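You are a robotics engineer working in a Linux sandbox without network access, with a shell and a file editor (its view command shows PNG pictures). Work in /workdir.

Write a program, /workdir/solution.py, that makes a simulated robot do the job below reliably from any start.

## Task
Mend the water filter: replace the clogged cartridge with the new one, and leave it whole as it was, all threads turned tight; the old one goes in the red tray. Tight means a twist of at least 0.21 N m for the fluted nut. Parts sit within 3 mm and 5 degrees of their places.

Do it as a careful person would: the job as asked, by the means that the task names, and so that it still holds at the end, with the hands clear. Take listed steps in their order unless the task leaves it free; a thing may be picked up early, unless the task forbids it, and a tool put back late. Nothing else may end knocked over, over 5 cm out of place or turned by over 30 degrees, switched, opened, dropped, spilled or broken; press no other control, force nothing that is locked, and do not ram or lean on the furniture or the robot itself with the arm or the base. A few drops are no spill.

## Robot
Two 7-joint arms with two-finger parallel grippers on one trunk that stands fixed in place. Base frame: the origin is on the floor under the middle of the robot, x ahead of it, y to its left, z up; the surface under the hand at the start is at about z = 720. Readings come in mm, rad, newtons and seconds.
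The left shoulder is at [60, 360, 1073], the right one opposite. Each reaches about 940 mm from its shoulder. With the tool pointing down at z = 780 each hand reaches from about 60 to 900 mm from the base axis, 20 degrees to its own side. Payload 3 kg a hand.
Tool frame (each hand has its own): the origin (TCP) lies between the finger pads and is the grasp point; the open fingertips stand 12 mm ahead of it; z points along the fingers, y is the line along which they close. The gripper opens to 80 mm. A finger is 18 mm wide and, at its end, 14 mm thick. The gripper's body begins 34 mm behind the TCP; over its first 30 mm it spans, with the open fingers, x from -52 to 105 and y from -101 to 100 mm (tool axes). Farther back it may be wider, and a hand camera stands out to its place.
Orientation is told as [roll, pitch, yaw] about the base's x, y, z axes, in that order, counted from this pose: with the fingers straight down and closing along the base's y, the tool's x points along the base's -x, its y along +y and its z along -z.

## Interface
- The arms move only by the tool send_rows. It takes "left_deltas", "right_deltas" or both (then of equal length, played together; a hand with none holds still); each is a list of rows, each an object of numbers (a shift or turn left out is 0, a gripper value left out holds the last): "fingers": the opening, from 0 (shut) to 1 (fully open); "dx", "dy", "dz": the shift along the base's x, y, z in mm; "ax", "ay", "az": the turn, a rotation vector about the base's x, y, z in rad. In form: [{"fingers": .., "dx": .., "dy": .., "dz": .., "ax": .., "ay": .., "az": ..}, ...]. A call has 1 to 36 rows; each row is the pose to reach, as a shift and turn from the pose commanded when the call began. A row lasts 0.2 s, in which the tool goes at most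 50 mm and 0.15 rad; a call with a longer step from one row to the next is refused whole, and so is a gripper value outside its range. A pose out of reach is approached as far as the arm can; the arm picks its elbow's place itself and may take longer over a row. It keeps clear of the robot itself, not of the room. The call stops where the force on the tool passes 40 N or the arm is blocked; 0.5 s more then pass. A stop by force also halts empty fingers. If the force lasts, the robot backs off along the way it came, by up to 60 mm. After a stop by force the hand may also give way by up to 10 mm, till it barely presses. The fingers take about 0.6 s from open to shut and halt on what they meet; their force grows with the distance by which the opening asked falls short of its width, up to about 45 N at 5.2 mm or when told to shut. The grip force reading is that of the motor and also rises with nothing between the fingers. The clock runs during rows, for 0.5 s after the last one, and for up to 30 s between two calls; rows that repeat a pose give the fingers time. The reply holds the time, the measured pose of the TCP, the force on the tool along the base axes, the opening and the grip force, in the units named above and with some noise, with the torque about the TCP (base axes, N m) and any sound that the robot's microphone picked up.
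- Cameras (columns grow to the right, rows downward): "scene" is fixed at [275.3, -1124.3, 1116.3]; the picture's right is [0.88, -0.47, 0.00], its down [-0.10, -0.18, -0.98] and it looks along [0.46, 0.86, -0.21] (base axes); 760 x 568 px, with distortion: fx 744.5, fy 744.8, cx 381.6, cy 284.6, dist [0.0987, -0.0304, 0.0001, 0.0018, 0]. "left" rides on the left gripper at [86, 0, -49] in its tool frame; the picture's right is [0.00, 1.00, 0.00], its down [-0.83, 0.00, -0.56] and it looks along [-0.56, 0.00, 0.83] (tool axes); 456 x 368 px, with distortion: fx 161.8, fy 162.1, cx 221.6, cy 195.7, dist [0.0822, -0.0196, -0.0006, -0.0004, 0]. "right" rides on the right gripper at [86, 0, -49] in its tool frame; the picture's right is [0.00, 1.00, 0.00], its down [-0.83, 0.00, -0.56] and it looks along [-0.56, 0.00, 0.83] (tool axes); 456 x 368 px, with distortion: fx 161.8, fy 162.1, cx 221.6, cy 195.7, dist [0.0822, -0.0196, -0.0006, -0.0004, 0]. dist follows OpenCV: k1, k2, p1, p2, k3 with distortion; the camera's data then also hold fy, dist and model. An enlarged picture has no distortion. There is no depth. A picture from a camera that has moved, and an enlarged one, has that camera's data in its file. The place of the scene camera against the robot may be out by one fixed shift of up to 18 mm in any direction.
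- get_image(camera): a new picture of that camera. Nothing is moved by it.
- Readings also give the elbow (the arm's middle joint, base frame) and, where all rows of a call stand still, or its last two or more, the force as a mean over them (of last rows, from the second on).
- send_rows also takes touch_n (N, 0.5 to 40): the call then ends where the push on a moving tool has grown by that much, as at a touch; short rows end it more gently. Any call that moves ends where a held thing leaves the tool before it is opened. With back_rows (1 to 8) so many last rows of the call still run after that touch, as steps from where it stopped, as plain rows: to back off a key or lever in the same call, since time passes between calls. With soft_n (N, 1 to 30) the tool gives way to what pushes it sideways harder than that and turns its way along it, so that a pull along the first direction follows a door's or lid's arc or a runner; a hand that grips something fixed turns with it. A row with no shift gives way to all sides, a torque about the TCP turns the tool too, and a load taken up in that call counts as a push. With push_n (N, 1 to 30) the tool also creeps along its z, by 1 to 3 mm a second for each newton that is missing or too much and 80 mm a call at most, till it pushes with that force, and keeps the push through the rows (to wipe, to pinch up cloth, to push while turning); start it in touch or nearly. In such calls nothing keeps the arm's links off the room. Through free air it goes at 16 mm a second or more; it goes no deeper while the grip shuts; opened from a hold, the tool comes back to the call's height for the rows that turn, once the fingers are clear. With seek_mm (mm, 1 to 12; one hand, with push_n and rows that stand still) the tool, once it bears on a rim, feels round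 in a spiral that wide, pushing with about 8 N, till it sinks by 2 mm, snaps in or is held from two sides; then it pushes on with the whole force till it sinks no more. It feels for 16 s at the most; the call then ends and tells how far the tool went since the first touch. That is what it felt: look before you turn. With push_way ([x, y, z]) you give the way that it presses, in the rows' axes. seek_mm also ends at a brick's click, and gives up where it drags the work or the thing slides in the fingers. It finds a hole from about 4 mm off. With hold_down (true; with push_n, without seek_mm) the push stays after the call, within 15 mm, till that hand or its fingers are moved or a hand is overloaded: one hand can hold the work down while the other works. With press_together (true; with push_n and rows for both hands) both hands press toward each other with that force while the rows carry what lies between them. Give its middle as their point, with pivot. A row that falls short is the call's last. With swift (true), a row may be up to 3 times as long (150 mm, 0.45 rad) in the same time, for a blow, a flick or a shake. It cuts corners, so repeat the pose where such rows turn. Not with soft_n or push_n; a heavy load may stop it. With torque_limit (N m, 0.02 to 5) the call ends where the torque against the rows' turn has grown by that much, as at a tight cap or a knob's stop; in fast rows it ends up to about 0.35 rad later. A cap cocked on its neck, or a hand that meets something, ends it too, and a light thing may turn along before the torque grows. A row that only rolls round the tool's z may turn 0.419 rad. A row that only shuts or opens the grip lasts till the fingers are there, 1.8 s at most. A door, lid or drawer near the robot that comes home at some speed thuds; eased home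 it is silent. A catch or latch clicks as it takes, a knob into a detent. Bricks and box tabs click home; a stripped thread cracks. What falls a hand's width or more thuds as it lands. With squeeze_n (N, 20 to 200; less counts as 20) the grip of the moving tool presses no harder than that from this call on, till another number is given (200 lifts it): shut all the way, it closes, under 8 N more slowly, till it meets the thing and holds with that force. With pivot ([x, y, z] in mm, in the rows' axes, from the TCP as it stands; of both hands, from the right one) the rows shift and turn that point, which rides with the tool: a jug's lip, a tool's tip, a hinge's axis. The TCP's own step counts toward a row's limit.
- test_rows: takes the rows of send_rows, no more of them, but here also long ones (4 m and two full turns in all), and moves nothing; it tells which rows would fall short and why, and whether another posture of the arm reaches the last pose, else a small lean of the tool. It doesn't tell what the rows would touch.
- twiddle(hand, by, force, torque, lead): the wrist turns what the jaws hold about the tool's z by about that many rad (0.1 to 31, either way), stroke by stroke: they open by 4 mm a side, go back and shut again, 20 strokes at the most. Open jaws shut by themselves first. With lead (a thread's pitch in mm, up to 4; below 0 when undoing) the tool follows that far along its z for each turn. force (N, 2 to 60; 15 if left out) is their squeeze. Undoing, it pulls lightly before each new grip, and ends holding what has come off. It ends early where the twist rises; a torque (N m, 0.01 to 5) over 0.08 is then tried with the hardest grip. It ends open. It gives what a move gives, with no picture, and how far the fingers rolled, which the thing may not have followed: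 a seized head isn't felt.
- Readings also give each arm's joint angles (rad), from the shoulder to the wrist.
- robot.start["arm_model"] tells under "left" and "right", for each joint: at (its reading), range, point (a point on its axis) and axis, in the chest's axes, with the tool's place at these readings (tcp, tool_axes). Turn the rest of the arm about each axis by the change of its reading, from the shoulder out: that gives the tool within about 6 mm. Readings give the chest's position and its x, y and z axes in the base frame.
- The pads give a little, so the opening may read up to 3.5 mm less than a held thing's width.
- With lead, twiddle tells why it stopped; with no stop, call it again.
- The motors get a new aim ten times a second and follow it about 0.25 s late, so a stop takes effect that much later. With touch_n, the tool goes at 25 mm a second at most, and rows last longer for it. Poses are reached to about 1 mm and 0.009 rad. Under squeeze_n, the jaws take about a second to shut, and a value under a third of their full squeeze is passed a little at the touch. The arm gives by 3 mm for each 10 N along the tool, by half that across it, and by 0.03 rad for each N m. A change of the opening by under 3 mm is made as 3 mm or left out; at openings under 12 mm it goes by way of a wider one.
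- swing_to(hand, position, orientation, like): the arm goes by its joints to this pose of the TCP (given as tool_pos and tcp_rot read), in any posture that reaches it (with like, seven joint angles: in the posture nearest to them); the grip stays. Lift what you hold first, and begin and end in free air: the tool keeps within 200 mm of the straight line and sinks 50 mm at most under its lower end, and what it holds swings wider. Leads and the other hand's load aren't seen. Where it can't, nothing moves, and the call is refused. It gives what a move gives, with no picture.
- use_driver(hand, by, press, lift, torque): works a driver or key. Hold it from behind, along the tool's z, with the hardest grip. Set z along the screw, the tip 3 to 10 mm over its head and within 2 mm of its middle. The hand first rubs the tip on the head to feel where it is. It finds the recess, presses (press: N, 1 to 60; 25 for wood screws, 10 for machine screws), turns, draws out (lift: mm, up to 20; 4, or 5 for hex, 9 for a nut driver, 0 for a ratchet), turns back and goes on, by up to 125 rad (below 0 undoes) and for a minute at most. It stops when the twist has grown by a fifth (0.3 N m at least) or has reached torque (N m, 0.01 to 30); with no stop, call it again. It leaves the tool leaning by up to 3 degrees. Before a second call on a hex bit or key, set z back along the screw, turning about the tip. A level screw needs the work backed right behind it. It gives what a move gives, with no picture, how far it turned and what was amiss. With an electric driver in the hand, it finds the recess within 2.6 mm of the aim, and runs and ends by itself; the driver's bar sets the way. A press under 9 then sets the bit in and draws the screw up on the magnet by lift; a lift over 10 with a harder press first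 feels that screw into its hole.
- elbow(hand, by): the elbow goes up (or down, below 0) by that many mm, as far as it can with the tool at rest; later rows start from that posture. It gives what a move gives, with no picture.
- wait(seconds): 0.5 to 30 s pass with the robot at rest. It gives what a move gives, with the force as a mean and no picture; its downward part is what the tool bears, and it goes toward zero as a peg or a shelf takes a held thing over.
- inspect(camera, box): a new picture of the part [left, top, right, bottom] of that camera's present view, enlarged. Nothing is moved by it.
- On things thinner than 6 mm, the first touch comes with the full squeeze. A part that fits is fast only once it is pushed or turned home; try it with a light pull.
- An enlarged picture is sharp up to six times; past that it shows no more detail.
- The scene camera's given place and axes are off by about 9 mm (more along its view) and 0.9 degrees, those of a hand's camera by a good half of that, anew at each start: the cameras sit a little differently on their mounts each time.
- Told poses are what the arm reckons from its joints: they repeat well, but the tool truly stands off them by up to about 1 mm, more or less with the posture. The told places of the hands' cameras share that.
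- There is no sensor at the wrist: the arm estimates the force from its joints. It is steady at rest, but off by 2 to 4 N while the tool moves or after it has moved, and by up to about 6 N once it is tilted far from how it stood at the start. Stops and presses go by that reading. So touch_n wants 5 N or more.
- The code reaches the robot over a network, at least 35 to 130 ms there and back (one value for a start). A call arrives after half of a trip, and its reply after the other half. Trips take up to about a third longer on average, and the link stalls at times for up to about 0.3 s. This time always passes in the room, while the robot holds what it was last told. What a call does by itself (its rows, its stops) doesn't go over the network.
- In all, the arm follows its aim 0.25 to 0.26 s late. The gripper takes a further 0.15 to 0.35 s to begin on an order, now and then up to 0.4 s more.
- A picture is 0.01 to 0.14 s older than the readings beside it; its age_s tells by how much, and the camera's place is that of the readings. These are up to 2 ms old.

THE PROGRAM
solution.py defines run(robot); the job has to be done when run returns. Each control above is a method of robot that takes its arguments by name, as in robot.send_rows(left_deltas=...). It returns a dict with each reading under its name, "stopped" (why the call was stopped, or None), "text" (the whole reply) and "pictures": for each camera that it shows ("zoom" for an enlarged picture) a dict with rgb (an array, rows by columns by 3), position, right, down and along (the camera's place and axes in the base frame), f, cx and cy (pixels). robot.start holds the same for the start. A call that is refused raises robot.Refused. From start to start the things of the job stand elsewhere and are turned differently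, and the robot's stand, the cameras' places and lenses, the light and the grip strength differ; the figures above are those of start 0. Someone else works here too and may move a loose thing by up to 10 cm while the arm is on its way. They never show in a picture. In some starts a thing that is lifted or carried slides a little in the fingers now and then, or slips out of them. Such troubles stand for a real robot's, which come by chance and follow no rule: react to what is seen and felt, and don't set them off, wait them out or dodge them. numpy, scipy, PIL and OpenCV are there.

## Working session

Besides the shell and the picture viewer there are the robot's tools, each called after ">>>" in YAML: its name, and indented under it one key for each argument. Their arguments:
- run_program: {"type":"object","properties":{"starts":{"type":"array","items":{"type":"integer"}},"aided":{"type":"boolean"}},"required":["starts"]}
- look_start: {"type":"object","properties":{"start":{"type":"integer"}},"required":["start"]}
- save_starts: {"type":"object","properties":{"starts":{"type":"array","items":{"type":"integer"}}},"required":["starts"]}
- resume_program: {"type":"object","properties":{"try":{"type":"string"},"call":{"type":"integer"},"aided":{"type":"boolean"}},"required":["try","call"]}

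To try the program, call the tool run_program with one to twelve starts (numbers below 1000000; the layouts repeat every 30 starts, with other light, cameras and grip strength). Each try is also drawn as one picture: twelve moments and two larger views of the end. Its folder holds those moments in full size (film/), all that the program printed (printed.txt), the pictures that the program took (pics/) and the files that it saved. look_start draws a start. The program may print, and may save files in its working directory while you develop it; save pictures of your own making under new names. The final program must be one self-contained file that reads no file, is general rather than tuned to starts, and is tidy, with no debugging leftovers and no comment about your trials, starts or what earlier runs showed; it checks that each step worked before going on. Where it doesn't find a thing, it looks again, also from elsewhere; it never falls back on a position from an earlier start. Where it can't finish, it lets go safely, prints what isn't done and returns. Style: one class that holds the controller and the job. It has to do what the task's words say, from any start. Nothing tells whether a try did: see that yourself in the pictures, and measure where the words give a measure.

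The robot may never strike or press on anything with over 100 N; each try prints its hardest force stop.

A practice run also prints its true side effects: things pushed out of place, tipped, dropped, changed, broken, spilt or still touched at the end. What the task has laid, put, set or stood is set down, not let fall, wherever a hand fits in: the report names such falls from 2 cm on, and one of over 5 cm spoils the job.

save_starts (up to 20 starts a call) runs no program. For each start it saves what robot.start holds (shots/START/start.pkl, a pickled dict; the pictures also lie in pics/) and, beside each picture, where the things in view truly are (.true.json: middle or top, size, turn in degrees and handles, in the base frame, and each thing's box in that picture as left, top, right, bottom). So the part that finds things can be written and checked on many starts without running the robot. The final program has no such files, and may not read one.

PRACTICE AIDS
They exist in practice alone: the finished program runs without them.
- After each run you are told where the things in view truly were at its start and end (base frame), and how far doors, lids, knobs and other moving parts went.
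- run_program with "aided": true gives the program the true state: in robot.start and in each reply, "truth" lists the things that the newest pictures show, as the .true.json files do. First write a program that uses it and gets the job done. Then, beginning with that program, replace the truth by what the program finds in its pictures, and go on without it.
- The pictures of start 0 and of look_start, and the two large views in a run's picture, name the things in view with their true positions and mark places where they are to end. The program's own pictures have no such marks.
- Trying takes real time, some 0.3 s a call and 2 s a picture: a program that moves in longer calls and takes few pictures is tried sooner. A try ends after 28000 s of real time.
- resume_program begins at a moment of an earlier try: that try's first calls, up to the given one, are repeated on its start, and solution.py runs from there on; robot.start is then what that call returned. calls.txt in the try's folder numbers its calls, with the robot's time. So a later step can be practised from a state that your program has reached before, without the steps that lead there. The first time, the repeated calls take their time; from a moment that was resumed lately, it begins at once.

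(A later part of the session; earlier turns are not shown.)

```bash
cd /workdir; sed -n 1,520p solution.py
```

```text
"""Swaps the cartridge of a water filter. Lengths are in mm and angles in rad, unless stated otherwise."""

import contextlib
import itertools
from types import SimpleNamespace

import cv2
import numpy as np
from scipy.ndimage import gaussian_filter1d, gaussian_gradient_magnitude
from scipy.spatial.transform import Rotation

UP = np.array([0.0, 0.0, 1.0])
TABLE = 720.0

# Each part is a pile of rings about its axis: radius, bottom, top and kind. A "line" is a circle on a face.
SHAPES = {
    "base": [(65.5, 3, 19.4, "solid"), (35.9, 28.2, 35.9, "solid"), (30.8, 36, 36, "line"),
             (4, 28, 162.8, "solid"), (3, 164, 164, "line")],
    "old": [(22.3, 0, 7.35, "solid"), (22, 7.35, 77.65, "solid"), (22.3, 77.65, 85, "solid"),
            (7, 0, 0, "line"), (7, 85, 85, "line")],
    "cap": [(19, 0, 9, "solid"), (12, 9, 14, "solid"), (5.1, 0, 0, "line"), (5.1, 14, 14, "line")],
    "housing": [(29, 0, 100, "clear"), (25.5, 0, 100, "clear"), (29, 100, 108, "solid"), (17, 108, 124, "solid"),
                (5, 124, 124, "line")],
    "nut": [(9.1, 0, 6, "solid"), (14.8, 6.4, 15.4, "fluted"), (13.76, 6, 6, "line"), (13.76, 17, 17, "line"),
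            (5.2, 0, 0, "line"), (5.2, 17, 17, "line"), (4.3, 16.3, 16.3, "line")],
}
SHAPES["new"] = SHAPES["old"]
EDGE_TRUST = {"fluted": 0.03, "clear": 0.4}
CARTRIDGES = ("old", "new")
SEATS = {"base": 0, "old": 28, "new": 28, "cap": 113, "housing": 28, "nut": 152}
SPOUT = np.array([(54, 30), (64, 48), (75, 58), (85, 70), (85, 84), (85, 98), (85, 110), (90, 121),
                  (100, 125), (110, 125), (120, 125), (130, 124)], float)
INLET_ANGLE = np.radians(100)
WORK_CENTRE, WORK_HALF = (730, -50), (310, 650)
# The colours that give a part away, the area (mm^2) that they cover, and their place along its axis.
MARKS = {"nut": (["black"], 800, 10), "cap": (["black"], 1200, 6), "housing": (["blue"], 2300, 111),
         "old": (["brown", "blue"], 3000, 45), "new": (["pale", "blue"], 3300, 45)}
# The slopes (degrees) at which a long part is sought when it may lean on something.
PROPPED_SLOPES = {"housing": (-30, -15, 0, 15, 30, 68), "old": (0, 14, 28, 45, 62, 78), "new": (0, 14, 28, 45, 62, 78)}


def unit(v):
    return v / np.maximum(np.linalg.norm(v, axis=-1, keepdims=True), 1e-9)


def level(heading):
    return np.stack([np.cos(heading), np.sin(heading), 0 * heading], -1)


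def turn(vector):
    return Rotation.from_rotvec(vector).as_matrix()


def stack(names):
    return [(r, lo + SEATS[n], hi + SEATS[n], c) for n in names for r, lo, hi, c in SHAPES[n]]


def project(pic, points):
    local = (points - pic.eye) @ pic.axes.T
    return pic.centre + pic.f * local[..., :2] / np.maximum(local[..., 2:], 1.0)


def sample(image, pixels, blend=cv2.INTER_LINEAR):
    flat = pixels.reshape(-1, 2).astype(np.float32)
    grid = np.resize(flat, (len(flat) // 1024 + 1, 1024, 2))
    values = cv2.remap(image, grid, None, blend, borderMode=cv2.BORDER_REPLICATE)
    return values.reshape((-1,) + image.shape[2:])[:len(flat)].reshape(pixels.shape[:-1] + image.shape[2:])


def hand_boxes(gap):
    """Opposite corners of the pads, the fingers and the palm in the tool frame."""
    boxes = [((-22, -100, -50), (22, 100, -33))]
    for side in (-1, 1):
        for (x0, y0, z0), (x1, y1, z1) in (((-10, -1, -10), (10, 15, 13)), ((-12, 5, -34), (12, 28, -10))):
            boxes.append(((x0, side * (y0 + gap / 2), z0), (x1, side * (y1 + gap / 2), z1)))
    return [np.array(box, float) for box in boxes]


def hidden_by_hand(pic, points):
    start = (points - pic.tcp) @ pic.tool
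    ray = (pic.eye - pic.tcp) @ pic.tool - start
    ray[np.abs(ray) < 1e-6] = 1e-6
    hidden = np.zeros(len(points), bool)
    for low, high in pic.boxes:
        a, b = (low - start) / ray, (high - start) / ray
        enter, leave = np.minimum(a, b).max(1), np.maximum(a, b).min(1)
        hidden |= (enter < leave) & (leave > 0)
    return hidden


def outline(pic, shape, foot, axis):
    """Points on the edges of a shape that the camera sees, the edges' normals, and how exact each edge is."""
    sight = pic.eye - foot
    eye_z = sight @ axis
    near = unit(sight - eye_z * axis + 1e-6)
    eye = np.array([sight @ near, 0, eye_z])
    points, tangents, trust = [], [], []
    for r, lo, hi, kind in shape:
        angle = np.linspace(0, 2 * np.pi, int(14 * r ** 0.6), endpoint=False)
        for z in {lo, hi}:
            points.append(np.c_[r * np.cos(angle), r * np.sin(angle), z + 0 * angle])
            tangents.append(np.c_[-np.sin(angle), np.cos(angle), 0 * angle])
        if hi > lo and eye[0] > r:
            z = np.linspace(lo + 1, hi - 1, int((hi - lo) ** 0.8))
            for side in (-1, 1):
                x = r * r / eye[0]
                points.append(np.c_[x + 0 * z, side * np.sqrt(r * r - x * x) + 0 * z, z])
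                tangents.append(np.tile(UP, (len(z), 1)))
        trust += [EDGE_TRUST.get(kind, 1.0)] * (sum(map(len, points)) - len(trust))
    points, tangents = np.vstack(points), np.vstack(tangents)
    ray = eye - points
    ray[np.abs(ray[:, 2]) < 1e-6, 2] = 1e-6
    seen = np.ones(len(points), bool)
    closest = -(points[:, :2] * ray[:, :2]).sum(1) / (ray[:, :2] ** 2).sum(1)
    for r, lo, hi, kind in shape:
        if kind not in ("line", "clear"):
            a, b = (lo + 0.02 - points[:, 2]) / ray[:, 2], (hi - 0.02 - points[:, 2]) / ray[:, 2]
            enter, leave = np.maximum(np.minimum(a, b), 0), np.minimum(np.maximum(a, b), 1)
            nearest = points[:, :2] + np.clip(closest, enter, leave)[:, None] * ray[:, :2]
            seen &= (enter >= leave) | (np.linalg.norm(nearest, axis=1) > r - 0.05)
    basis = np.array([near, np.cross(axis, near), axis])
    points, tangents = foot + points @ basis, tangents @ basis
    pixels = project(pic, points)
    seen &= ((pixels > 4) & (pixels < pic.size - 5)).all(1) & ~hidden_by_hand(pic, points)
    points, tangents = points[seen], tangents[seen]
    along = unit(project(pic, points + 0.1 * tangents) - pixels[seen])
    return points, np.c_[-along[:, 1], along[:, 0]], np.array(trust)[seen]


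def edge_offsets(pic, points, normals, reach):
    """How far (mm) along each normal the nearest clear edge lies, and how clear it is (0 to 1)."""
    scale = pic.f / ((points - pic.eye) @ pic.axes[2])
    span = max(reach * np.median(scale), 2.0)
    steps = np.arange(-np.ceil(span) - 3, np.ceil(span) + 3.1, 0.5)
    along = np.c_[normals[:, 1], -normals[:, 0]]
    pixels = (project(pic, points)[:, None, None] + normals[:, None, None] * steps[:, None, None]
              + along[:, None, None] * np.arange(-2, 3)[:, None])
    profile = sample(pic.tone, pixels).mean(2)
    profile /= profile.mean(1, keepdims=True)
    slope = 2 * np.linalg.norm(gaussian_filter1d(profile, 2.0, axis=1, order=1), axis=2)
    peak = np.zeros_like(slope, bool)
    peak[:, 1:-1] = (slope[:, 1:-1] >= slope[:, :-2]) & (slope[:, 1:-1] > slope[:, 2:])
    clarity = slope ** 2 / (slope ** 2 + pic.grain ** 2)
    merit = peak * (np.abs(steps) <= span) * clarity * slope ** 0.3 * np.exp(-(steps / span) ** 2)
    rows, best = np.arange(len(points)), np.clip(merit.argmax(1), 1, len(steps) - 2)
    a, b, c = (slope[rows, best + k] for k in (-1, 0, 1))
    offset = steps[best] + 0.25 * np.clip((a - c) / np.minimum(a - 2 * b + c, -1e-9), -1, 1)
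    return offset / scale, clarity[rows, best] * (merit[rows, best] > 0)


def edge_terms(pic, shape, foot, axis, reach):
    """Edge points, the direction in space that each one measures, its misfit (mm) and weight, and a score."""
    points, normals, trust = outline(pic, shape, foot, axis)
    if not len(points):
        return points, points, trust, trust, 0.0
    offsets, clarity = edge_offsets(pic, points, normals, reach)
    local = (points - pic.eye) @ pic.axes.T
    senses = np.c_[normals, -(normals * local[:, :2]).sum(1) / local[:, 2]] @ pic.axes
    score = (clarity * (np.abs(offsets) < 0.4)) @ trust / max(trust.sum(), 100)
    score *= min(edge_support(pic, points, normals) / 0.3, 1)
    return points, senses, offsets, clarity * trust, score


def robust_step(jacobian, offsets, clarity, width, drift, sigma):
    """Least-squares step that shuns outliers; drift is how far the unknowns are from their prior."""
    step = np.zeros(len(sigma))
    for _ in range(5):
        weight = clarity / (1 + ((offsets - jacobian @ step) / width) ** 2) ** 2 / 0.6 ** 2
        normal = jacobian.T @ (jacobian * weight[:, None]) + np.diag(sigma ** -2.0)
        step = np.linalg.solve(normal, jacobian.T @ (weight * offsets) - drift / sigma ** 2)
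    return step


def edge_support(pic, points, normals):
    """Mean edge strength under each set of points."""
    pixels = project(pic, points)
    xx, xy, yy = np.moveaxis(sample(pic.edges, pixels, cv2.INTER_NEAREST), -1, 0)
    nx, ny = normals.T
    across = nx * nx * xx + 2 * nx * ny * xy + ny * ny * yy
    return (np.maximum(4 * across - 3 * (xx + yy), 0) / (xx + yy + pic.grain ** 2)).mean(-1)


def fit_shape(pic, shape, foot, axis, shift, lean=0.0, hinge=None, pivot=None):
    """Pose of a shape in a close picture. It is sought within shift (x, y, z in mm) of foot,
    and within lean (rad) of axis, turned about the hinge through pivot."""
    shift = np.array(shift, float)
    pivot = foot if pivot is None else pivot
    hinge = np.array([0.0, 1.0, 0.0]) if hinge is None else hinge
    stride = max(1.0, (np.prod(2 * shift + 1) * (1 + lean / 0.012) / 12000) ** (1 / 3))
    grid = np.array(list(itertools.product(*(np.arange(-(s // stride), s // stride + 1) * stride
                                             for s in shift))))
    trials = []
    for angle in np.linspace(-lean, lean, 1 + 2 * int(lean / 0.02)):
        swing = turn(hinge * angle)
        start = pivot + swing @ (foot - pivot)
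        points, normals, _ = outline(pic, shape, start, swing @ axis)
        if len(points) < 30:
            continue
        skip = slice(None, None, len(points) // 250 + 1)
        support = edge_support(pic, points[skip] + grid[:, None], normals[skip])
        trials.append((support.max(), start + grid[support.argmax()], swing @ axis))
    if not trials:
        return SimpleNamespace(foot=foot, axis=axis, score=0.0)
    _, found, way = max(trials, key=lambda t: t[0])
    sigma = np.r_[np.maximum(shift, 0.2), np.full(3, max(lean, 1e-5))]
    for reach in (1.5 * stride, 1.2, 0.8, 0.6, 0.6):
        points, senses, offsets, clarity, score = edge_terms(pic, shape, found, way, reach)
        jacobian = np.c_[senses, np.cross(points - found, senses)]
        step = robust_step(jacobian, offsets, clarity, reach / 2,
                           np.r_[found - foot, np.cross(axis, way)], sigma)
        found, way = found + step[:3], turn(step[3:]) @ way
    return SimpleNamespace(foot=found, axis=way, score=score)


def best_fit(fits):
    return max(fits, key=lambda fit: fit.score, default=SimpleNamespace(score=0.0))


def fit_load(pic, shape, foot, axis):
    """Pose of a held part. It may have slid or swung between the fingers, if that fits clearly better."""
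    hinge = pic.tool[:, 1]
    stayed = fit_shape(pic, shape, foot, axis, (3, 3, 4), 0.06, hinge, pic.tcp)
    swings = [turn(angle * hinge) for angle in np.linspace(-0.36, 0.36, 7)]
    moved = best_fit(fit_shape(pic, shape, pic.tcp + swing @ (foot - pic.tcp), swing @ axis, (6, 6, 12), 0.06,
                               hinge, pic.tcp) for swing in swings)
    moved = best_fit([moved, fit_shape(pic, shape, moved.foot, moved.axis, (3, 3, 3), 0.06, hinge, pic.tcp)])
    return moved if moved.score > stayed.score + 0.04 else stayed


def aim(pic, error):
    """Places a picture's camera, given the error of its mount (shift and turn in its own axes)."""
    pic.eye = pic.told_eye + error[:3] @ pic.told_axes
    pic.axes = turn(error[3:]).T @ pic.told_axes


def make_picture(raw, tcp, tool, boxes, error, tint):
    tone = raw["rgb"].astype(np.float32) + 20
    soft = cv2.GaussianBlur(np.log(tone), (0, 0), 1.3)
    gx, gy = (cv2.Sobel(soft, cv2.CV_32F, *order, scale=1 / 8) for order in ((1, 0), (0, 1)))
    edges = np.dstack([(gx * gx).sum(2), (gx * gy).sum(2), (gy * gy).sum(2)])
    pic = SimpleNamespace(
        rgb=raw["rgb"], tone=tone, edges=cv2.GaussianBlur(edges, (0, 0), 1.0), grain=0.02,
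        f=raw["f"], centre=np.array([raw["cx"], raw["cy"]]), size=np.array(tone.shape[1::-1]),
        told_eye=np.array(raw["position"], float),
        told_axes=np.array([raw["right"], raw["down"], raw["along"]], float),
        tcp=tcp, tool=tool, boxes=boxes, tint=tint)
    aim(pic, error)
    pic.clear = np.full(tone.shape[:2], 255, np.uint8)
    for low, high in boxes:
        corners = tcp + np.array(list(itertools.product(*zip(low, high)))) @ tool.T
        cv2.fillConvexPoly(pic.clear, cv2.convexHull(np.round(project(pic, corners)).astype(np.int32)), 0)
    return pic


def solve_mount(pics, shape, foot):
    """Error of a hand camera's mount, from several views of one upright shape."""
    sigma = np.array([5, 5, 5, 0.01, 0.01, 0.01, 20, 20, 1.0])
    state = np.zeros(9)
    fits = [fit_shape(pic, shape, foot, UP, (25, 25, 12)) for pic in pics]
    terms = [edge_terms(pic, shape, fit.foot, UP, 0.6) for pic, fit in zip(pics, fits)]
    for round_ in range(8):
        rows, misses, weights, scores = [], [], [], []
        for pic, fit, seen in zip(pics, fits, terms):
            if round_ == 0:
                points, senses, offsets, clarity, score = seen
                offsets, width = offsets + senses @ (fit.foot - foot), 3.0
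            else:
                width = max(0.3, 1.2 - 0.2 * round_)
                points, senses, offsets, clarity, score = edge_terms(pic, shape, foot + state[6:], UP, 2 * width)
            rows.append(np.c_[-senses @ pic.axes.T, -np.cross(points - pic.eye, senses) @ pic.axes.T, senses])
            misses.append(offsets)
            weights.append(clarity)
            scores.append(score)
        state += robust_step(np.vstack(rows), np.hstack(misses), np.hstack(weights), width, state, sigma)
        for pic in pics:
            aim(pic, state[:6])
    return state[:6], foot + state[6:], scores


def soft_step(x):
    return 0.5 + 0.5 * np.tanh(x)


def log_colours(pic):
    return np.log(cv2.GaussianBlur(pic.rgb.astype(np.float32), (0, 0), 0.6) + 8)


def table_tint(pic):
    """The table's colour as this camera sees it, from a picture that shows the middle of the table."""
    points = table_grid(WORK_CENTRE, (140, 380), 6).reshape(-1, 3)
    return np.median(sample(log_colours(pic), project(pic, points[in_view(pic, points)])), axis=0)


def colour_maps(pic):
    """How well each pixel fits each colour, judged against the table's blue."""
    if not hasattr(pic, "colours"):
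        colours = log_colours(pic) - pic.tint
        table = np.abs(colours[..., 0] - colours[..., 2]) < 0.15
        if table.sum() > 500:
            colours -= np.median(colours[table], axis=0)
        red, light, blue = np.moveaxis(colours, 2, 0)
        warmth = red - blue
        is_red = soft_step((red - light - 1.0) / 0.1)
        grey = soft_step((warmth - 0.28) / 0.08) * soft_step((1.05 - warmth) / 0.12)
        pic.colours = {
            "table": soft_step((0.2 - np.abs(warmth)) / 0.04) * soft_step((light + 0.8) / 0.1),
            "pale": grey * soft_step((light + 0.35) / 0.15),
            "black": (soft_step((warmth - 0.15) / 0.1) * soft_step((-0.45 - light) / 0.12)
                      * soft_step((0.53 - red + light) / 0.06)),
            "blue": soft_step((-0.15 - warmth) / 0.08),
            "brown": soft_step((warmth - 0.7) / 0.12) * (1 - is_red) * soft_step((0.3 - light) / 0.1),
            "red": is_red}
    return pic.colours


def in_view(pic, points):
    pixels = project(pic, points)
    inside = ((pixels >= 0) & (pixels < pic.size - 1)).all(-1) & ((points - pic.eye) @ pic.axes[2] > 1)
    return inside & (sample(pic.clear, pixels, cv2.INTER_NEAREST) > 0)


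def colour_at(pic, colour, points):
    return sample(colour_maps(pic)[colour], project(pic, points))


def colour_share(pic, colour, points):
    """The share of the points in view, in each row of points, that have the colour."""
    seen = in_view(pic, points)
    return (colour_at(pic, colour, points) * seen).sum(-1) / np.maximum(seen.sum(-1), points.shape[-2] / 2)


def colours_agree(pic, name, fit):
    """Whether the near side of a fitted shape has the part's colour. Of the cartridges, the brown one is clogged."""
    r, lo, hi, _ = max((ring for ring in SHAPES[name] if ring[3] != "clear"),
                       key=lambda ring: ring[0] ** 2 * (ring[2] - ring[1]))
    sight = pic.eye - fit.foot
    near = unit(sight - (sight @ fit.axis) * fit.axis)
    points = np.array([fit.foot + z * fit.axis + 0.8 * r * turn(angle * fit.axis) @ near
                       for z in np.linspace(lo, hi, 7)[1:-1] for angle in np.linspace(-0.8, 0.8, 5)])
    if name in CARTRIDGES:
        return (colour_share(pic, "brown", points) > 0.25) == (name == "old")
    return colour_share(pic, MARKS[name][0][0], points) > 0.1


def disc_score(pic, feet):
    """For each place, how well the picture shows the near side of the filter's pale disc there."""
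    toward = np.arctan2(*(pic.eye - feet).T[1::-1])
    rim = level(toward[:, None] + np.radians(np.arange(-120, 121, 20)))
    return (colour_share(pic, "pale", feet[:, None] + 53 * rim + 23 * UP)
            * colour_share(pic, "table", feet[:, None] + 80 * rim + 5 * UP))


def at_height(pic, pixel, z):
    ray = np.r_[(pixel - pic.centre) / pic.f, 1] @ pic.axes
    return pic.eye + ray * (z - pic.eye[2]) / min(ray[2], -0.05)


def patches(pic, name, balls):
    """Likelihood and middle of each patch that may be the part, lying or standing; the balls hide known things."""
    colours, area, station = MARKS[name]
    maps, known = colour_maps(pic), np.zeros_like(pic.clear)
    sphere = unit(np.array([v for v in itertools.product((-1, 0, 1), repeat=3) if any(v)], float))
    for *middle, radius in balls[(balls[:, :3] - pic.eye) @ pic.axes[2] > 60]:
        cv2.fillConvexPoly(known, cv2.convexHull(project(pic, middle + (radius + 3) * sphere).astype(np.int32)), 1)
    mask = (sum(maps[colour] for colour in colours) > 0.5) & (pic.clear > 0) & (known == 0)
    mask = cv2.morphologyEx(mask.astype(np.uint8), cv2.MORPH_CLOSE, np.ones((3, 3)))
    count, labels, stats, middles = cv2.connectedComponentsWithStats(
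        cv2.morphologyEx(mask, cv2.MORPH_OPEN, np.ones((3, 3))))
    ground = np.maximum(np.maximum(maps["table"], maps["red"]), 0.7 * known)
    found = []
    for k, height in itertools.product(range(1, count), (25, station) if name == "housing" else (25,)):
        point = at_height(pic, middles[k], TABLE + height)
        scale = (point - pic.eye) @ pic.axes[2] / pic.f
        size = stats[k, cv2.CC_STAT_AREA] * scale ** 2 * (unit(point - pic.eye) @ pic.axes[2])
        if 0.15 < size / area < 4:
            distance = scale * cv2.distanceTransform((labels != k).astype(np.uint8), cv2.DIST_L2, 3)
            around = ground[(distance > 6) & (distance < 24)].mean()
            if around > 0.4:
                found.append((around * np.exp(-np.log(size / area) ** 2 / 1.5), point))
    return sorted(found, key=lambda patch: -patch[0])


def resting_axes(name):
    """The ways a part can come to rest: its axis, and how far round the vertical that may be off."""
    axes = [(UP, 0.0)] + ([(-UP, 0.0)] if name in ("cap", "nut") else [])
    for slope in (0, np.pi / 4) if name == "nut" else (0,):
        for heading in np.radians(np.arange(-75, 90 if name in CARTRIDGES else 270, 30)):
            axes.append((np.cos(slope) * level(heading) + np.sin(slope) * UP, 0.27))
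    return axes


def depth_below(name, axis):
    """How far a part's lowest point lies under its foot."""
    across = np.hypot(*axis[:2])
    return max(r * across - z * axis[2] for r, lo, hi, _ in SHAPES[name] for z in (lo, hi))


def fit_patch(pic, name, pixel, floor):
    """The resting pose of a part that fits best where its patch of colour lies."""
    station, fits = MARKS[name][2], []
    for axis, spread in resting_axes(name):
        anchor = at_height(pic, pixel, floor + depth_below(name, axis) + station * axis[2])
        fit = fit_shape(pic, SHAPES[name], anchor - station * axis, axis, (13, 13, 3), spread, UP, anchor)
        fit.axis = np.r_[np.hypot(*axis[:2]) * unit(fit.axis[:2]), axis[2]]
        off_floor, on_edge = abs(fit.foot[2] - depth_below(name, axis) - floor), 0.1 < axis[2] < 0.9
        fit.score -= 0.08 * max(off_floor - 2, 0) + 0.1 * on_edge
        fits.append(fit)
    return best_fit(fits)


def fit_propped(pic, name, pixel):
    """The pose of a long part that may be partly hidden or lean on something, sought by the rims of its blue ends."""
    station, shape, guesses = MARKS[name][2], [ring for ring in SHAPES[name] if ring[3] != "clear"], []
    rims = gaussian_gradient_magnitude(colour_maps(pic)["blue"], 2 * pic.f / (pic.eye[2] - TABLE))
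    shifts = (table_grid((0, 0), (44, 44), 4) - TABLE * UP).reshape(-1, 3)
    for slope, heading, floor in itertools.product(np.radians(PROPPED_SLOPES[name]), np.radians(np.arange(0, 360, 20)),
                                                   (TABLE, TABLE + SEATS["old"])):
        axis = np.cos(slope) * level(heading) + np.sin(slope) * UP
        anchor = at_height(pic, pixel, floor + depth_below(name, axis) + station * axis[2])
        edges = outline(pic, shape, anchor - station * axis, axis)[0][::3]
        if len(edges):
            cover = sample(rims, project(pic, edges + shifts[:, None])).sum(1) / (len(edges) + 100)
            guesses.append((cover.max(), anchor + shifts[cover.argmax()], axis))
    fits = [fit_shape(pic, SHAPES[name], anchor - station * axis, axis, (7, 7, 14), 0.2, UP, anchor)
            for _, anchor, axis in sorted(guesses, key=lambda guess: -guess[0])[:30]]
    fits = [fit_shape(pic, SHAPES[name], fit.foot, fit.axis, (4, 4, 4), 0.2, unit(np.cross(UP, fit.axis)),
                      fit.foot + station * fit.axis) for fit in sorted(fits, key=lambda fit: -fit.score)[:5]]
    return best_fit(fits)


def table_grid(centre, half, step):
    x, y = np.meshgrid(*(c + np.arange(-h, h + 1, step) for c, h in zip(centre, half)), indexing="ij")
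    return np.dstack([x, y, np.full(x.shape, TABLE)])


def find_tray(pic):
    """Middle and heading of the red tray, if the picture shows all of it."""
    grid = table_grid(WORK_CENTRE, WORK_HALF, 3) + 22 * UP
    red = (colour_at(pic, "red", grid) > 0.5) & in_view(pic, grid)
    count, labels = cv2.connectedComponents(cv2.dilate(red.astype(np.uint8), np.ones((7, 7))))
    for k in range(1, count):
        cells = grid[red & (labels == k)][:, :2].astype(np.float32)
        middle, (a, b), angle = cv2.minAreaRect(cells)
        corners = np.c_[cv2.boxPoints((middle, (a + 6, b + 6), angle)), np.full(4, TABLE + 22)]
        if 135 < max(a, b) < 190 and 98 < min(a, b) < 150 and in_view(pic, corners).all():
            return np.r_[middle, TABLE], np.radians(angle + (90 if a < b else 0))
    return None


def spout_points(foot, heading):
    return foot + np.outer(SPOUT[:, 0], level(heading)) + np.outer(SPOUT[:, 1], UP)


def spout_score(pic, foot, heading):
    """How much a thin tube and the inlet stub stand out from the table at this heading."""
    tube = spout_points(foot, heading)[2:]
    pixels = project(pic, tube)
    along = unit(np.gradient(pixels, axis=0))
    across = np.c_[-along[:, 1], along[:, 0]] * pic.f / ((tube - pic.eye) @ pic.axes[2])[:, None]
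    other = 1 - colour_maps(pic)["table"]
    inner = np.max([sample(other, pixels + k * across) for k in (-3, 0, 3)], axis=0)
    outer = np.max([sample(other, pixels + k * across) for k in (-11, 11)], axis=0)
    pale = colour_at(pic, "pale", foot + 11 * UP + 78 * level(heading + INLET_ANGLE + np.array([0, -0.2, 0.2])))
    return (inner * (1 - outer) * in_view(pic, tube)).mean() + 0.3 * pale[0] * (1 - pale[1:].max())


SIDES = {"left": 1, "right": -1}
OTHER = {"left": "right", "right": "left"}
FINGERS_DOWN = np.diag([-1.0, 1.0, -1.0])
ROW_TIME = 0.2
UPRIGHT = 0.97
ROD_TOP = 164.0
THREAD_START = 159.5
THREAD_PITCH = 1.25
TIGHTENING_TORQUE = 0.45
CRUISE = TABLE + 178
TRAY_FLOOR = 4.0
TRAY_HALF = np.array([72.0, 52.0])
LABELS = {"nut": "fluted nut", "housing": "housing", "cap": "sealing cap",
          "old": "clogged cartridge", "new": "new cartridge"}
# What counts as a step gone wrong: a failed check, or a picture that can't be made sense of.
SETBACKS = (RuntimeError, ValueError, cv2.error)
STEPS = [("nut", "table"), ("housing", "table"), ("cap", "table"), ("old", "tray"),
         ("new", "rod"), ("cap", "rod"), ("housing", "rod"), ("nut", "rod")]

# Standing, a part is held with the fingertips `tips` over its foot, where it is `width` wide. Lying, it is
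# carried at `balance` along its axis, or `shifts` from there, and stood up by its `end` (place and width) in a
# `swing` of so many degrees at most. The hand's pitches (degrees) are those for the rod, for the table, and for
# the end of that swing.
GRIPS = {
    "nut": SimpleNamespace(tips=3, width=30, play=18, balance=11, shifts=[], end=(13, 30), swing=70,
                           rod=[0], table=[0, 25], stood=[28]),
    "cap": SimpleNamespace(tips=10, width=24, play=8, balance=4.5, shifts=[], end=(9, 38), swing=70,
                           rod=[0], table=[0], stood=[28]),
    "housing": SimpleNamespace(tips=109.5, width=34, play=18, balance=72, shifts=[24, -24, -48], end=(124, 34),
                               swing=90, rod=[0, 10, 20], table=[0, 10, 20, 30], stood=[32, 45, 55]),
    "old": SimpleNamespace(tips=62, width=44, play=18, balance=42, shifts=[16, -16, 32, -32], end=(77, 44),
                           swing=90, rod=[45, 40], table=[0, 15, 25, 35, 40, 45], stood=[32, 40, 45]),
}
GRIPS["new"] = GRIPS["old"]
FALLEN_PITCHES = [0, 5, 10, 16, 28]

# Where both hands look from for an overview: how far ahead, and how far to the left for each.
OVERVIEWS = [(640, (200, -250)), (720, (60, -100)), (560, (380, -450))]
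# The hand's offset from the filter (outward, sideways, up), its pitch and its spin (degrees).
CALIBRATION_VIEWS = [((-20, 35, 235), 0, -70), ((-10, 0, 205), 0, 0), ((-20, -30, 235), 0, 80),
                     ((-30, 0, 240), 0, 150), ((-30, 0, 260), 0, 0), ((-45, 30, 230), 40, 0)]
# Where a part is passed from hand to hand, and the spin and joint angles of each hand as it faces the other.
HANDOVER = np.array([660.0, 0.0, 1030.0])
FACING = {"left": (0.0, [0.2, 0.55, 0.1, 1.8, 1.75, 1.3, -0.8]),
          "right": (-1.55, [0.2, 0.55, 0.1, 1.8, 1.75, 1.3, 0.8])}
# Boxes in the tool frame: palm, palm's back, cable box, camera and flange.
HAND_BULK = [((-23, -102, -50), (23, 102, -34)), ((-32, -102, -105), (32, 102, -50)),
             ((-52, -25, -95), (0, 25, -55)), ((30, -22, -100), (114, 22, -58)), ((-55, -55, -260), (55, 55, -105))]
# Balls along the forearm: distance back from the wrist, offset toward the trunk, and radius.
FOREARM = np.array([(0, 0, 58), (0, 78, 56), (60, 92, 42), (120, 80, 44), (180, 45, 56), (240, 0, 62), (310, 0, 62)])


def attitude(heading, pitch, spin):
    """Tool axes (columns) of a hand spun about its fingers, pitched outward and then turned to heading."""
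```

```bash
cd /workdir; sed -n 520,1010p solution.py
```

```text
    """Tool axes (columns) of a hand spun about its fingers, pitched outward and then turned to heading."""
    angles = np.stack(np.broadcast_arrays(spin, -pitch, heading), -1)
    return Rotation.from_euler("zyz", angles).as_matrix() @ FINGERS_DOWN


def from_shoulder(hand, point):
    return point - np.array([60.0, 360.0 * SIDES[hand], 1073.0])


def bearing(hand, point):
    offset = from_shoulder(hand, point)
    return np.arctan2(offset[..., 1], offset[..., 0])


def beside(hand, point, offset):
    """A point shifted outward from the hand's shoulder, to the left of that line, and upward."""
    heading = bearing(hand, point)
    return point + offset[0] * level(heading) + offset[1] * level(heading + np.pi / 2) + offset[2] * UP


def tool_at(hand, tcp, angles):
    """The fingers always stay in the upright plane through the shoulder, which keeps the arm in it too."""
    return attitude(bearing(hand, tcp), *angles)


def wound(hand, spin):
    """The same spin, counted the way that the last joint can reach it."""
    middle = -SIDES[hand] * np.pi / 4
    return middle + (spin - middle + np.pi) % (2 * np.pi) - np.pi


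def arm_posture(hand, tcp, pitch):
    """The wrist's place, the direction up the forearm, and the reach (mm) left outward and inward."""
    upper, fore = 326.6, 392.8
    wrist = beside(hand, tcp, (-207 * np.sin(pitch) - 88 * np.cos(pitch), 0, 207 * np.cos(pitch) - 88 * np.sin(pitch)))
    stretch = np.linalg.norm(from_shoulder(hand, wrist), axis=-1)
    at_wrist = np.arccos(np.clip((fore ** 2 + stretch ** 2 - upper ** 2) / (2 * fore * stretch), -1, 1))
    slope = np.arcsin(from_shoulder(hand, wrist)[..., 2] / stretch) - at_wrist - 0.21
    back = -np.cos(slope)[..., None] * level(bearing(hand, tcp)) - np.sin(slope)[..., None] * UP
    bend = pitch - np.pi / 2 - slope
    return wrist, back, upper + fore - stretch, np.minimum(stretch - 330, 450 * (0.576 - bend))


def hand_bulk(opening):
    return np.sort(np.array(hand_boxes(opening)[1:] + HAND_BULK), axis=1)


def hand_hang(angles, opening):
    """How far the hand's lowest point lies under the TCP."""
    return -(hand_bulk(opening) * attitude(0.0, *angles)[2]).min(1).sum(1).min()


def arm_room(hand, tcp, angles, opening, balls):
    """For each TCP and each ball (x, y, z, radius), the ball's distance (mm) from hand and forearm."""
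    local = (balls[:, :3] - tcp[:, None]) @ tool_at(hand, tcp, angles)
    gaps = [np.linalg.norm(local - np.clip(local, low, high), axis=2) for low, high in hand_bulk(opening)]
    wrist, back, _, _ = arm_posture(hand, tcp, angles[0])
    inward = level(bearing(hand, tcp) - SIDES[hand] * np.pi / 2)
    gaps += [np.linalg.norm(balls[:, :3] - (wrist + along * back + aside * inward)[:, None], axis=2) - radius - 8
             for along, aside, radius in FOREARM]
    return np.min(gaps, axis=0) - balls[:, 3]


def size_of(name):
    return max(ring[0] for ring in SHAPES[name]), max(ring[2] for ring in SHAPES[name])


def balls_along(points, radius):
    return np.c_[points, np.full(len(points), radius)]


def part_balls(name, foot, axis):
    radius, height = size_of(name)
    inset = min(radius, height) / 2
    return balls_along(foot + np.outer(np.linspace(inset, height - inset, int(height // 25) + 1), axis), radius)


def foot_offset(name, axis):
    """From the spot on the floor under a resting part's balance point to its foot."""
    return np.r_[-GRIPS[name].balance * axis[:2], depth_below(name, axis)]


def grip_point(name, axis, pitch, hold=None):
    """The TCP's offset from a resting part's spot, and the part's width there. Here x points outward.
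    A lying part is gripped at `hold`: a place along its axis, and its width at that place."""
    grip = GRIPS[name]
    if abs(axis[2]) > UPRIGHT:
        tips, width = (grip.tips, grip.width) if axis[2] > 0 else (4, 2 * size_of(name)[0])
        rise = tips + 12 * np.cos(pitch) + 9 * abs(np.sin(pitch))
        return np.r_[(rise - grip.balance) * axis[:2] - [6.5 * np.sin(pitch), 0], rise], width
    return foot_offset(name, axis) + hold[0] * axis + (3.5 + 12 * max(pitch, 0)) * UP, hold[1]


def fits_in_hand(name, axis, angles, hold):
    """Whether the part stays clear of the palm."""
    tool, offset = attitude(0.0, *angles), grip_point(name, axis, angles[0], hold)[0]
    return depth_below(name, axis @ tool) + (offset - foot_offset(name, axis)) @ tool[:, 2] < 32


def swing_up(name, axis):
    """The hand's swing that stands a lying part up. A low part drops flat by itself from the last few degrees."""
    return min(np.arctan2(np.hypot(*axis[:2]), axis[2]), np.radians(GRIPS[name].swing))


def opening_for(name, width):
    return width + (GRIPS[name].play if width == GRIPS[name].width else 18)


def ways_to_take(hand, name, axis, on_rod):
    """For each way: the hand's angles, those at which it can then set the part down, the part's axis after that,
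    the hold, and how awkward that is. Here x points outward."""
    settings, heading = GRIPS[name], np.arctan2(axis[1], axis[0])
    for pitch in np.radians(settings.rod if on_rod else settings.table if axis[2] > UPRIGHT else FALLEN_PITCHES):
        if abs(axis[2]) > UPRIGHT:
            spins = SIDES[hand] * np.radians(np.arange(-180, 101, 20) if pitch == 0 else [0])
            for spin in spins:
                yield (pitch, spin), [(pitch, end) for end in spins], np.sign(axis[2]) * UP, None, 0
            continue
        across = np.arctan2(axis[1], axis[0] * np.cos(pitch) + axis[2] * np.sin(pitch))
        for half, shift in itertools.product((0, np.pi), [0] + settings.shifts):
            start, hold = (pitch, wound(hand, across + half)), (settings.balance + shift, 2 * size_of(name)[0])
            if abs(start[1] + SIDES[hand] * np.pi / 4) < 2.7:
                ends, then = ([start], axis) if pitch else ([(0, wound(hand, half))], axis @ turn(heading * UP))
                yield start, ends, then, hold, 0.4 * abs(shift)
    if abs(axis[2]) < UPRIGHT and abs(heading) < 0.12:
        for end in np.radians(settings.stood):
            yield (end - swing_up(name, axis), 0), [(end, 0)], UP, settings.end, 0


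def comfort(margin):
    """The worth of a margin: the first few millimetres count most."""
    return margin + 5 * np.minimum(margin, 10)


def best_of(moves):
    return max(moves, key=lambda move: move.merit, default=None)


class FilterRepair:
    """Takes the water filter apart, swaps its cartridge and builds it up again.

    A step that goes wrong raises RuntimeError; the job then takes stock afresh and tries again.
    A hand's angles are its pitch (outward from straight down) and its spin about the fingers.
    """

    def __init__(self, robot):
        self.robot = robot
        self.reading = dict(robot.start)
        self.lenses = {hand: self.read_lens(hand) for hand in SIDES}
        self.mount_errors = {hand: np.zeros(6) for hand in SIDES}
        self.grid = table_grid(WORK_CENTRE, WORK_HALF, 5)
        self.bare = self.base = self.spout = self.tray = self.held = self.lost = self.working = None
        self.stack = ["base", "old", "cap", "housing", "nut"]
        self.parts = {}
        self.placed = {}
        self.above_rod = 0.0

    # ---- Moving ----

    def call(self, control, **arguments):
        try:
            reply = getattr(self.robot, control)(**arguments)
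        except self.robot.Refused as refusal:
            raise RuntimeError(f"the robot refused a call ({refusal})") from refusal
        self.reading.update(reply)
        return reply

    def pose(self, hand):
        rotation = Rotation.from_euler("xyz", self.reading[f"{hand}_tcp_rot"]).as_matrix()
        return np.array(self.reading[f"{hand}_tool_pos"], float), rotation @ FINGERS_DOWN

    def gap(self, hand):
        return self.reading[f"{hand}_finger_gap"]

    def trim(self, hand):
        """The turn of the hand, in its own frame, that makes up for the lean of its load in the fingers."""
        return turn(np.cross(self.held.axis, self.held.planned_axis)) if self.carries(hand) else np.eye(3)

    def tool_for(self, hand, tcp, angles):
        return tool_at(hand, tcp, angles) @ self.trim(hand)

    def angles(self, hand):
        position, tool = self.pose(hand)
        local = turn(-bearing(hand, position) * UP) @ tool @ self.trim(hand).T
        joints = self.reading[f"{hand}_joint angles"]
        spin, rough = np.arctan2(-local[1, 0], local[1, 1]), SIDES[hand] * (joints[6] + joints[4] * np.cos(joints[5]))
        return np.array([np.arctan2(local[0, 2], -local[2, 2]), spin + 2 * np.pi * round((rough - spin) / (2 * np.pi))])

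    def glide(self, hand, goal, angles=None, speed=150, opening=None, **limits):
        """Moves in a straight line. Returns why the move was stopped, or None."""
        (start, tool), first = self.pose(hand), self.angles(hand)
        swing = np.zeros(2) if angles is None else angles - first
        askew = Rotation.from_matrix(tool @ self.tool_for(hand, start, first).T).as_rotvec()
        sweep = np.linalg.norm(swing) + abs(bearing(hand, goal) - bearing(hand, start)) + np.linalg.norm(askew)
        count = int(max(np.linalg.norm(goal - start) / (speed * ROW_TIME), sweep / 0.13)) + 1
        for batch in np.array_split(np.arange(1, count + 1) / count, int(max(count / 35, sweep / 2.6)) + 1):
            position, tool = self.pose(hand)
            rows = []
            for share in [*batch, batch[-1]]:
                tcp, turned = start + share * (goal - start), tool
                if angles is not None:
                    turned = turn((1 - share) * askew) @ self.tool_for(hand, tcp, first + share * swing)
                step = np.r_[tcp - position, Rotation.from_matrix(turned @ tool.T).as_rotvec()]
                rows.append(dict(zip(("dx", "dy", "dz", "ax", "ay", "az"), step.tolist())))
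            if opening is not None:
                rows[0]["fingers"] = opening / 80
            stopped = self.call("send_rows", **{f"{hand}_deltas": rows}, **limits)["stopped"]
            if stopped:
                return stopped
        return None

    def move(self, hand, goal, angles=None, speed=150, opening=None, within=5.0):
        """A move through free air, corrected until the hand is there. Going down among things, it stops at a touch."""
        for _ in range(3):
            among_things = goal[2] < min(self.pose(hand)[0][2] - 5, self.cruise_height(hand, self.angles(hand)) - 1)
            stopped = self.glide(hand, goal, angles, speed, opening, **({"touch_n": 15} if among_things else {}))
            if stopped or "leant on" in self.reading["text"]:
                raise RuntimeError(f"a move of the {hand} hand failed ({stopped or 'the arm met something'})")
            miss = np.linalg.norm(self.pose(hand)[0] - goal)
            if miss < within:
                break
        if miss > max(within, 3.0):
            raise RuntimeError(f"the {hand} hand fell short of its goal")

    def feel_down(self, hand, goal, beyond, speed=15):
        """Lowers the hand to goal, or a little beyond, until it touches. Returns its height over goal."""
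        for force in (6, 10):
            stopped = self.glide(hand, goal - beyond * UP, speed=speed, touch_n=force)
            height = self.pose(hand)[0][2] - goal[2]
            if height < 2 or "left the tool" in (stopped or ""):
                break
        return height

    def swing(self, hand, position, tool, joints):
        """Goes by the joints to a pose, in the posture nearest to the given one."""
        orientation = Rotation.from_matrix(tool @ FINGERS_DOWN).as_euler("xyz").tolist()
        stopped = self.call("swing_to", hand=hand, position=position.tolist(), orientation=orientation,
                            like=joints)["stopped"]
        if stopped:
            raise RuntimeError(f"a swing of the {hand} hand failed ({stopped})")

    def set_fingers(self, hand, opening, **limits):
        self.call("send_rows", **{f"{hand}_deltas": [{"fingers": opening / 80}] * 2}, **limits)

    def carries(self, hand):
        return self.held is not None and self.held.grip.hand == hand

    def cruise_height(self, hand, angles):
        """Height at which the hand and its load pass over everything."""
        hang = hand_hang(angles, 80)
        if self.carries(hand):
            tool = attitude(0.0, *angles) @ self.trim(hand)
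            hang = max(hang, depth_below(self.held.name, tool @ self.held.axis) - tool[2] @ self.held.foot)
        return CRUISE + self.above_rod + hang

    def pulled_in(self, hand, goal, angles):
        """The goal, drawn toward the shoulder as far as the arm's length requires."""
        while arm_posture(hand, goal, angles[0])[2] < 5 and np.hypot(*from_shoulder(hand, goal)[:2]) > 400:
            goal = beside(hand, goal, (-2, 0, 0))
        return goal

    def rise(self, hand, height, speed=80):
        position = self.pose(hand)[0]
        if position[2] < height - 1:
            self.move(hand, self.pulled_in(hand, np.r_[position[:2], height], self.angles(hand)), speed=speed)

    def travel(self, hand, goal, angles, opening=None):
        """Up, across and down, with the other hand out of the way."""
        idle = OTHER[hand]
        if self.working == idle or SIDES[idle] * (self.pose(idle)[0][1] - goal[1]) < 250:
            self.park(idle, max(400.0, SIDES[idle] * goal[1] + 320))
        self.working = hand
        goal, now = self.pulled_in(hand, goal, angles), self.angles(hand)
        if np.linalg.norm((goal - self.pose(hand)[0])[:2]) > 10 or np.abs(now - angles).max() > 0.1:
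            height = max(self.cruise_height(hand, now), self.cruise_height(hand, angles))
            self.rise(hand, height)
            over = self.pulled_in(hand, np.r_[goal[:2], max(goal[2], height)], angles)
            self.move(hand, over, angles, opening=opening)
            if goal[2] > height:
                return
        self.move(hand, goal, angles, speed=100, opening=opening)

    def park(self, hand, aside=400.0):
        """Draws a hand back, high over its own side. A load keeps its attitude."""
        self.working = hand
        pitch = self.angles(hand)[0] if self.carries(hand) else 0.0
        self.travel(hand, np.array([520.0 + 100 * max(pitch, 0), aside * SIDES[hand], 1080.0]), np.array([pitch, 0.0]))
        self.working = None

    # ---- Looking ----

    def read_lens(self, hand):
        """A hand camera's data, with its told place in the tool frame."""
        raw = self.call("get_image", camera=hand)["pictures"][hand]
        tcp, tool = self.pose(hand)
        return SimpleNamespace(
            eye=(raw["position"] - tcp) @ tool, axes=np.array([raw["right"], raw["down"], raw["along"]]) @ tool,
            f=raw["f"], centre=np.array([raw["cx"], raw["cy"]]), bend=raw.get("dist", [0, 0])[:2],
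            size=np.array(raw["rgb"].shape[1::-1]), tint=None)

    def frame(self, hand, tcp, tool, middle, radius):
        """The box round a ball in the camera's view, or None if its middle is out of view."""
        lens = self.lenses[hand]
        local = lens.axes @ ((middle - tcp) @ tool - lens.eye) - self.mount_errors[hand][:3]
        if local[2] < 0.45 * np.linalg.norm(local):
            return None
        slope = local[:2] / local[2]
        square = slope @ slope
        pixel = lens.centre + lens.f * slope * (1 + lens.bend[0] * square + lens.bend[1] * square ** 2)
        if (pixel < 5).any() or (pixel > lens.size - 5).any():
            return None
        half = np.minimum(lens.size / lens.size[1] * max(30, lens.f * radius / local[2]), lens.size / 2)
        pixel = np.clip(pixel, half, lens.size - half)
        return [int(round(v)) for v in np.r_[pixel - half, pixel + half]]

    def look(self, hand, middle=None, radius=None, mask_load=True):
        """An undistorted picture of a ball, or of the camera's whole view."""
        box = [0, 0, *self.lenses[hand].size.tolist()]
        if middle is not None:
            box = self.frame(hand, *self.pose(hand), middle, radius) or box
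        raw = self.call("inspect", camera=hand, box=box)["pictures"]["zoom"]
        boxes = hand_boxes(self.gap(hand))
        if self.carries(hand) and mask_load:
            radius, height = size_of(self.held.name)
            ends = self.held.foot + np.outer([0, height], self.held.axis)
            spread = radius * np.sqrt(np.maximum(1 - self.held.axis ** 2, 0)) + 1
            boxes.append((ends.min(0) - spread, ends.max(0) + spread))
        return make_picture(raw, *self.pose(hand), boxes, self.mount_errors[hand], self.lenses[hand].tint)

    def overview(self, view):
        """Pictures from high up by the free hands. They show where the table is bare and where the tray is."""
        ahead, pics = view[0], []
        for hand, aside in zip(SIDES, view[1]):
            if not self.carries(hand):
                self.travel(hand, np.array([ahead, aside, 1060.0]), np.zeros(2), opening=80)
                pics.append(self.look(hand))
                pics[-1].tint = self.lenses[hand].tint = table_tint(pics[-1])
        seen = np.array([in_view(pic, self.grid) for pic in pics])
        bare = (seen & np.array([colour_at(pic, "table", self.grid) > 0.5 for pic in pics])).any(0)
        self.bare = bare if self.bare is None else np.where(seen.any(0), bare, self.bare)
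        trays = [(np.linalg.norm(tray[0] - pic.eye), tray) for pic in pics for tray in [find_tray(pic)] if tray]
        if trays:
            self.tray = min(trays, key=lambda entry: entry[0])[1]
        return pics

    def nearer_hand(self, point):
        free = [hand for hand in SIDES if not self.carries(hand)]
        return min(free, key=lambda hand: np.linalg.norm(from_shoulder(hand, point)))

    def fit_base(self, hand, guess, shift, lean=0.0):
        """The filter's foot, from where the hand is: by all that should be on it, or else by its disc alone."""
        pic = self.look(hand, guess + 90 * UP, 95)
        for shape in (stack(self.stack), SHAPES["base"][:2]):
            fit = fit_shape(pic, shape, guess, UP, shift, lean)
            if fit.score > 0.42:
                self.base = np.r_[fit.foot[:2], TABLE]
                return fit.foot
        return None

    def find_base(self):
        """Finds the filter's foot and the heading of its spout."""
        feet = self.grid.reshape(-1, 3)
        for view in OVERVIEWS:
            scores = np.max([disc_score(pic, feet) for pic in self.overview(view)], axis=0)
            scores[feet[:, 0] > 930] = 0
            for _ in range(3):
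                foot = feet[scores.argmax()]
                scores[np.linalg.norm(feet - foot, axis=1) < 60] = 0
                hand = self.nearer_hand(foot)
                self.travel(hand, beside(hand, foot, (-20, 0, 290)), np.zeros(2), opening=80)
                foot = self.fit_base(hand, foot, (25, 25, 12), 0.015)
                if foot is not None:
                    pic = self.look(hand, foot + 60 * UP, 170)
                    self.spout = max(np.radians(np.arange(-180, 180, 2)), key=lambda a: spout_score(pic, foot, a))
                    return
        raise RuntimeError("the filter was not found")

    def calibrate(self, hand):
        """Finds the error of a hand's camera, and the filter's exact place, from views all round it."""
        pics, middle = [], self.base + 130 * UP
        for offset, pitch, spin in CALIBRATION_VIEWS:
            angles = np.radians([pitch, -SIDES[hand] * spin])
            goal = self.pulled_in(hand, beside(hand, self.base, offset), angles)
            if self.frame(hand, goal, tool_at(hand, goal, angles), middle, 66):
                self.travel(hand, goal, angles, opening=80)
                pics.append(self.look(hand, middle, 66))
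        error, foot, scores = solve_mount(pics, stack(self.stack), self.base)
        if np.median(scores) < 0.5:
            raise RuntimeError(f"the {hand} camera could not be calibrated")
        self.mount_errors[hand], self.base = error, np.r_[foot[:2], TABLE]

    def sight_base(self, hand):
        foot = self.fit_base(hand, self.base, (8, 8, 1))
        if foot is None:
            raise RuntimeError("the filter is not as it was left")
        return foot

    def view_rod(self, hand, angles):
        over = (-55 * np.sin(angles[0]), 0, ROD_TOP + self.above_rod + 50)
        self.travel(hand, beside(hand, self.base, over), angles, opening=80)
        return self.sight_base(hand)

    def sight_on_seat(self, hand, name):
        """A part's foot if it is on its seat on the rod or a little above, else None."""
        (radius, height), foot = size_of(name), self.base + (SEATS[name] + 4.5) * UP
        pic = self.look(hand, foot + height / 2 * UP, np.hypot(radius, 0.3 * height + 4.5) + 6)
        fit = fit_shape(pic, SHAPES[name], foot, UP, (3, 3, 7.5))
        return fit.foot if fit.score > 0.5 else None

    def sight_on_rod(self, hand, name):
        """The point straight under a part's top, at its foot's level, however it hangs on the rod; else None."""
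        (radius, height), play = size_of(name), (ROD_TOP - SEATS[name]) / 2 + 2
        foot, shape = self.base + (ROD_TOP - play) * UP, [ring for ring in SHAPES[name] if ring[3] != "clear"]
        pic = self.look(hand, foot + height / 2 * UP, np.hypot(radius, 0.6 * (height / 2 + play)) + 6)
        foot = fit_shape(pic, shape, foot, UP, (10, 10, play)).foot
        fit = fit_shape(pic, shape, foot, UP, (4, 4, 4), 0.15, pivot=foot + height * UP)
        return fit.foot + height * (fit.axis - UP) if fit.score > 0.55 and colours_agree(pic, name, fit) else None

    def over_tray(self, point, inset=0):
        middle, heading = self.tray
        return (np.abs(level(heading + np.array([0, np.pi / 2])) @ (point - middle)) < TRAY_HALF - inset).all()

    def floor_at(self, point):
        """The height of what a part rests on at a point: the filter's disc, the tray or the table."""
        if np.hypot(*(point - self.base)[:2]) < 62:
            return TABLE + SEATS["old"]
        return TABLE + TRAY_FLOOR * self.over_tray(point)

    def top_of(self, name, part):
        return part.spot[2] + depth_below(name, part.axis) + depth_below(name, -part.axis)

    def note(self, name, foot, axis):
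        self.parts[name] = SimpleNamespace(spot=foot - foot_offset(name, axis), axis=axis)

    def sight_part(self, hand, name, angles, close=True):
        """Looks at a loose part, from close by where there is room, and corrects its place or forgets it."""
        part, (radius, height) = self.parts[name], size_of(name)
        lowest, safe = self.top_of(name, part) + hand_hang(angles, 80) + 25, self.cruise_height(hand, angles)
        for z in [*(np.arange(lowest, safe, 15) if close else []), safe]:
            tcp = self.pulled_in(hand, np.r_[part.spot[:2], z], angles)
            if arm_room(hand, tcp[None], angles, 80, self.obstacles(name, False)).min() > 8:
                break
        self.travel(hand, tcp, angles, opening=80)
        foot = part.spot + foot_offset(name, part.axis)
        middle = foot + height / 2 * part.axis
        pic = self.look(hand, middle, np.hypot(radius, height / 2) + 12)
        lying = abs(part.axis[2]) < UPRIGHT
        fit = fit_shape(pic, SHAPES[name], foot, part.axis, (8, 8, 2), 0.1 * lying, UP, middle)
        if fit.score < 0.55 or abs(fit.foot[2] - foot[2]) > 4:
            del self.parts[name]
            raise RuntimeError(f"the {LABELS[name]} is not where it was")
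        self.note(name, fit.foot, np.r_[np.hypot(*part.axis[:2]) * unit(fit.axis[:2]), part.axis[2]])

    def identify(self, name, point):
        """Looks from near by at a patch of the part's colours, and notes the part if it is that."""
        hand = self.nearer_hand(point)
        self.travel(hand, np.r_[beside(hand, point, (-15, 0, 0))[:2], CRUISE + 15], np.zeros(2), opening=80)
        wide = self.look(hand, point, 130)
        leads = patches(wide, name, self.known_balls(name))
        for patch in [patch for _, patch in leads if np.linalg.norm(patch - point) < 110][:2]:
            middle = at_height(wide, project(wide, patch), TABLE + size_of(name)[1] / 2)
            pic = self.look(hand, middle, 0.75 * size_of(name)[1] + 25)
            fit = fit_patch(pic, name, project(pic, middle), self.floor_at(middle))
            if fit.score < 0.65 and name in PROPPED_SLOPES:
                fit = best_fit([fit, fit_propped(pic, name, project(pic, middle))])
            if fit.score > 0.58 and colours_agree(pic, name, fit):
                self.note(name, fit.foot, fit.axis)
                return True
        return False

    def search_rod(self, name):
        """Looks from high up whether a lost part is on the rod, and how far it stands above the tip."""
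        hand = self.nearer_hand(self.base)
        for spin in (0.0, -1.3 * SIDES[hand]):
            self.travel(hand, beside(hand, self.base, (-40, 0, ROD_TOP + 135)), np.array([0.0, spin]), opening=80)
            foot = self.sight_on_rod(hand, name)
            if foot is not None:
                self.stack.append(name)
                self.above_rod = max(foot[2] + size_of(name)[1] - TABLE - ROD_TOP, 0.0)
                return
        self.above_rod = 0.0

    def search_table(self, name):
        """Looks for a part from one overview after the other. Returns whether it was found."""
        tried = []
        for view in OVERVIEWS:
            leads = [lead for pic in self.overview(view) for lead in patches(pic, name, self.known_balls(name))]
            for _, point in sorted(leads, key=lambda lead: -lead[0])[:5]:
                if np.linalg.norm(point - self.base) < 700 and all(np.linalg.norm(point - old) > 15 for old in tried):
                    tried.append(point)
                    if self.identify(name, point):
```

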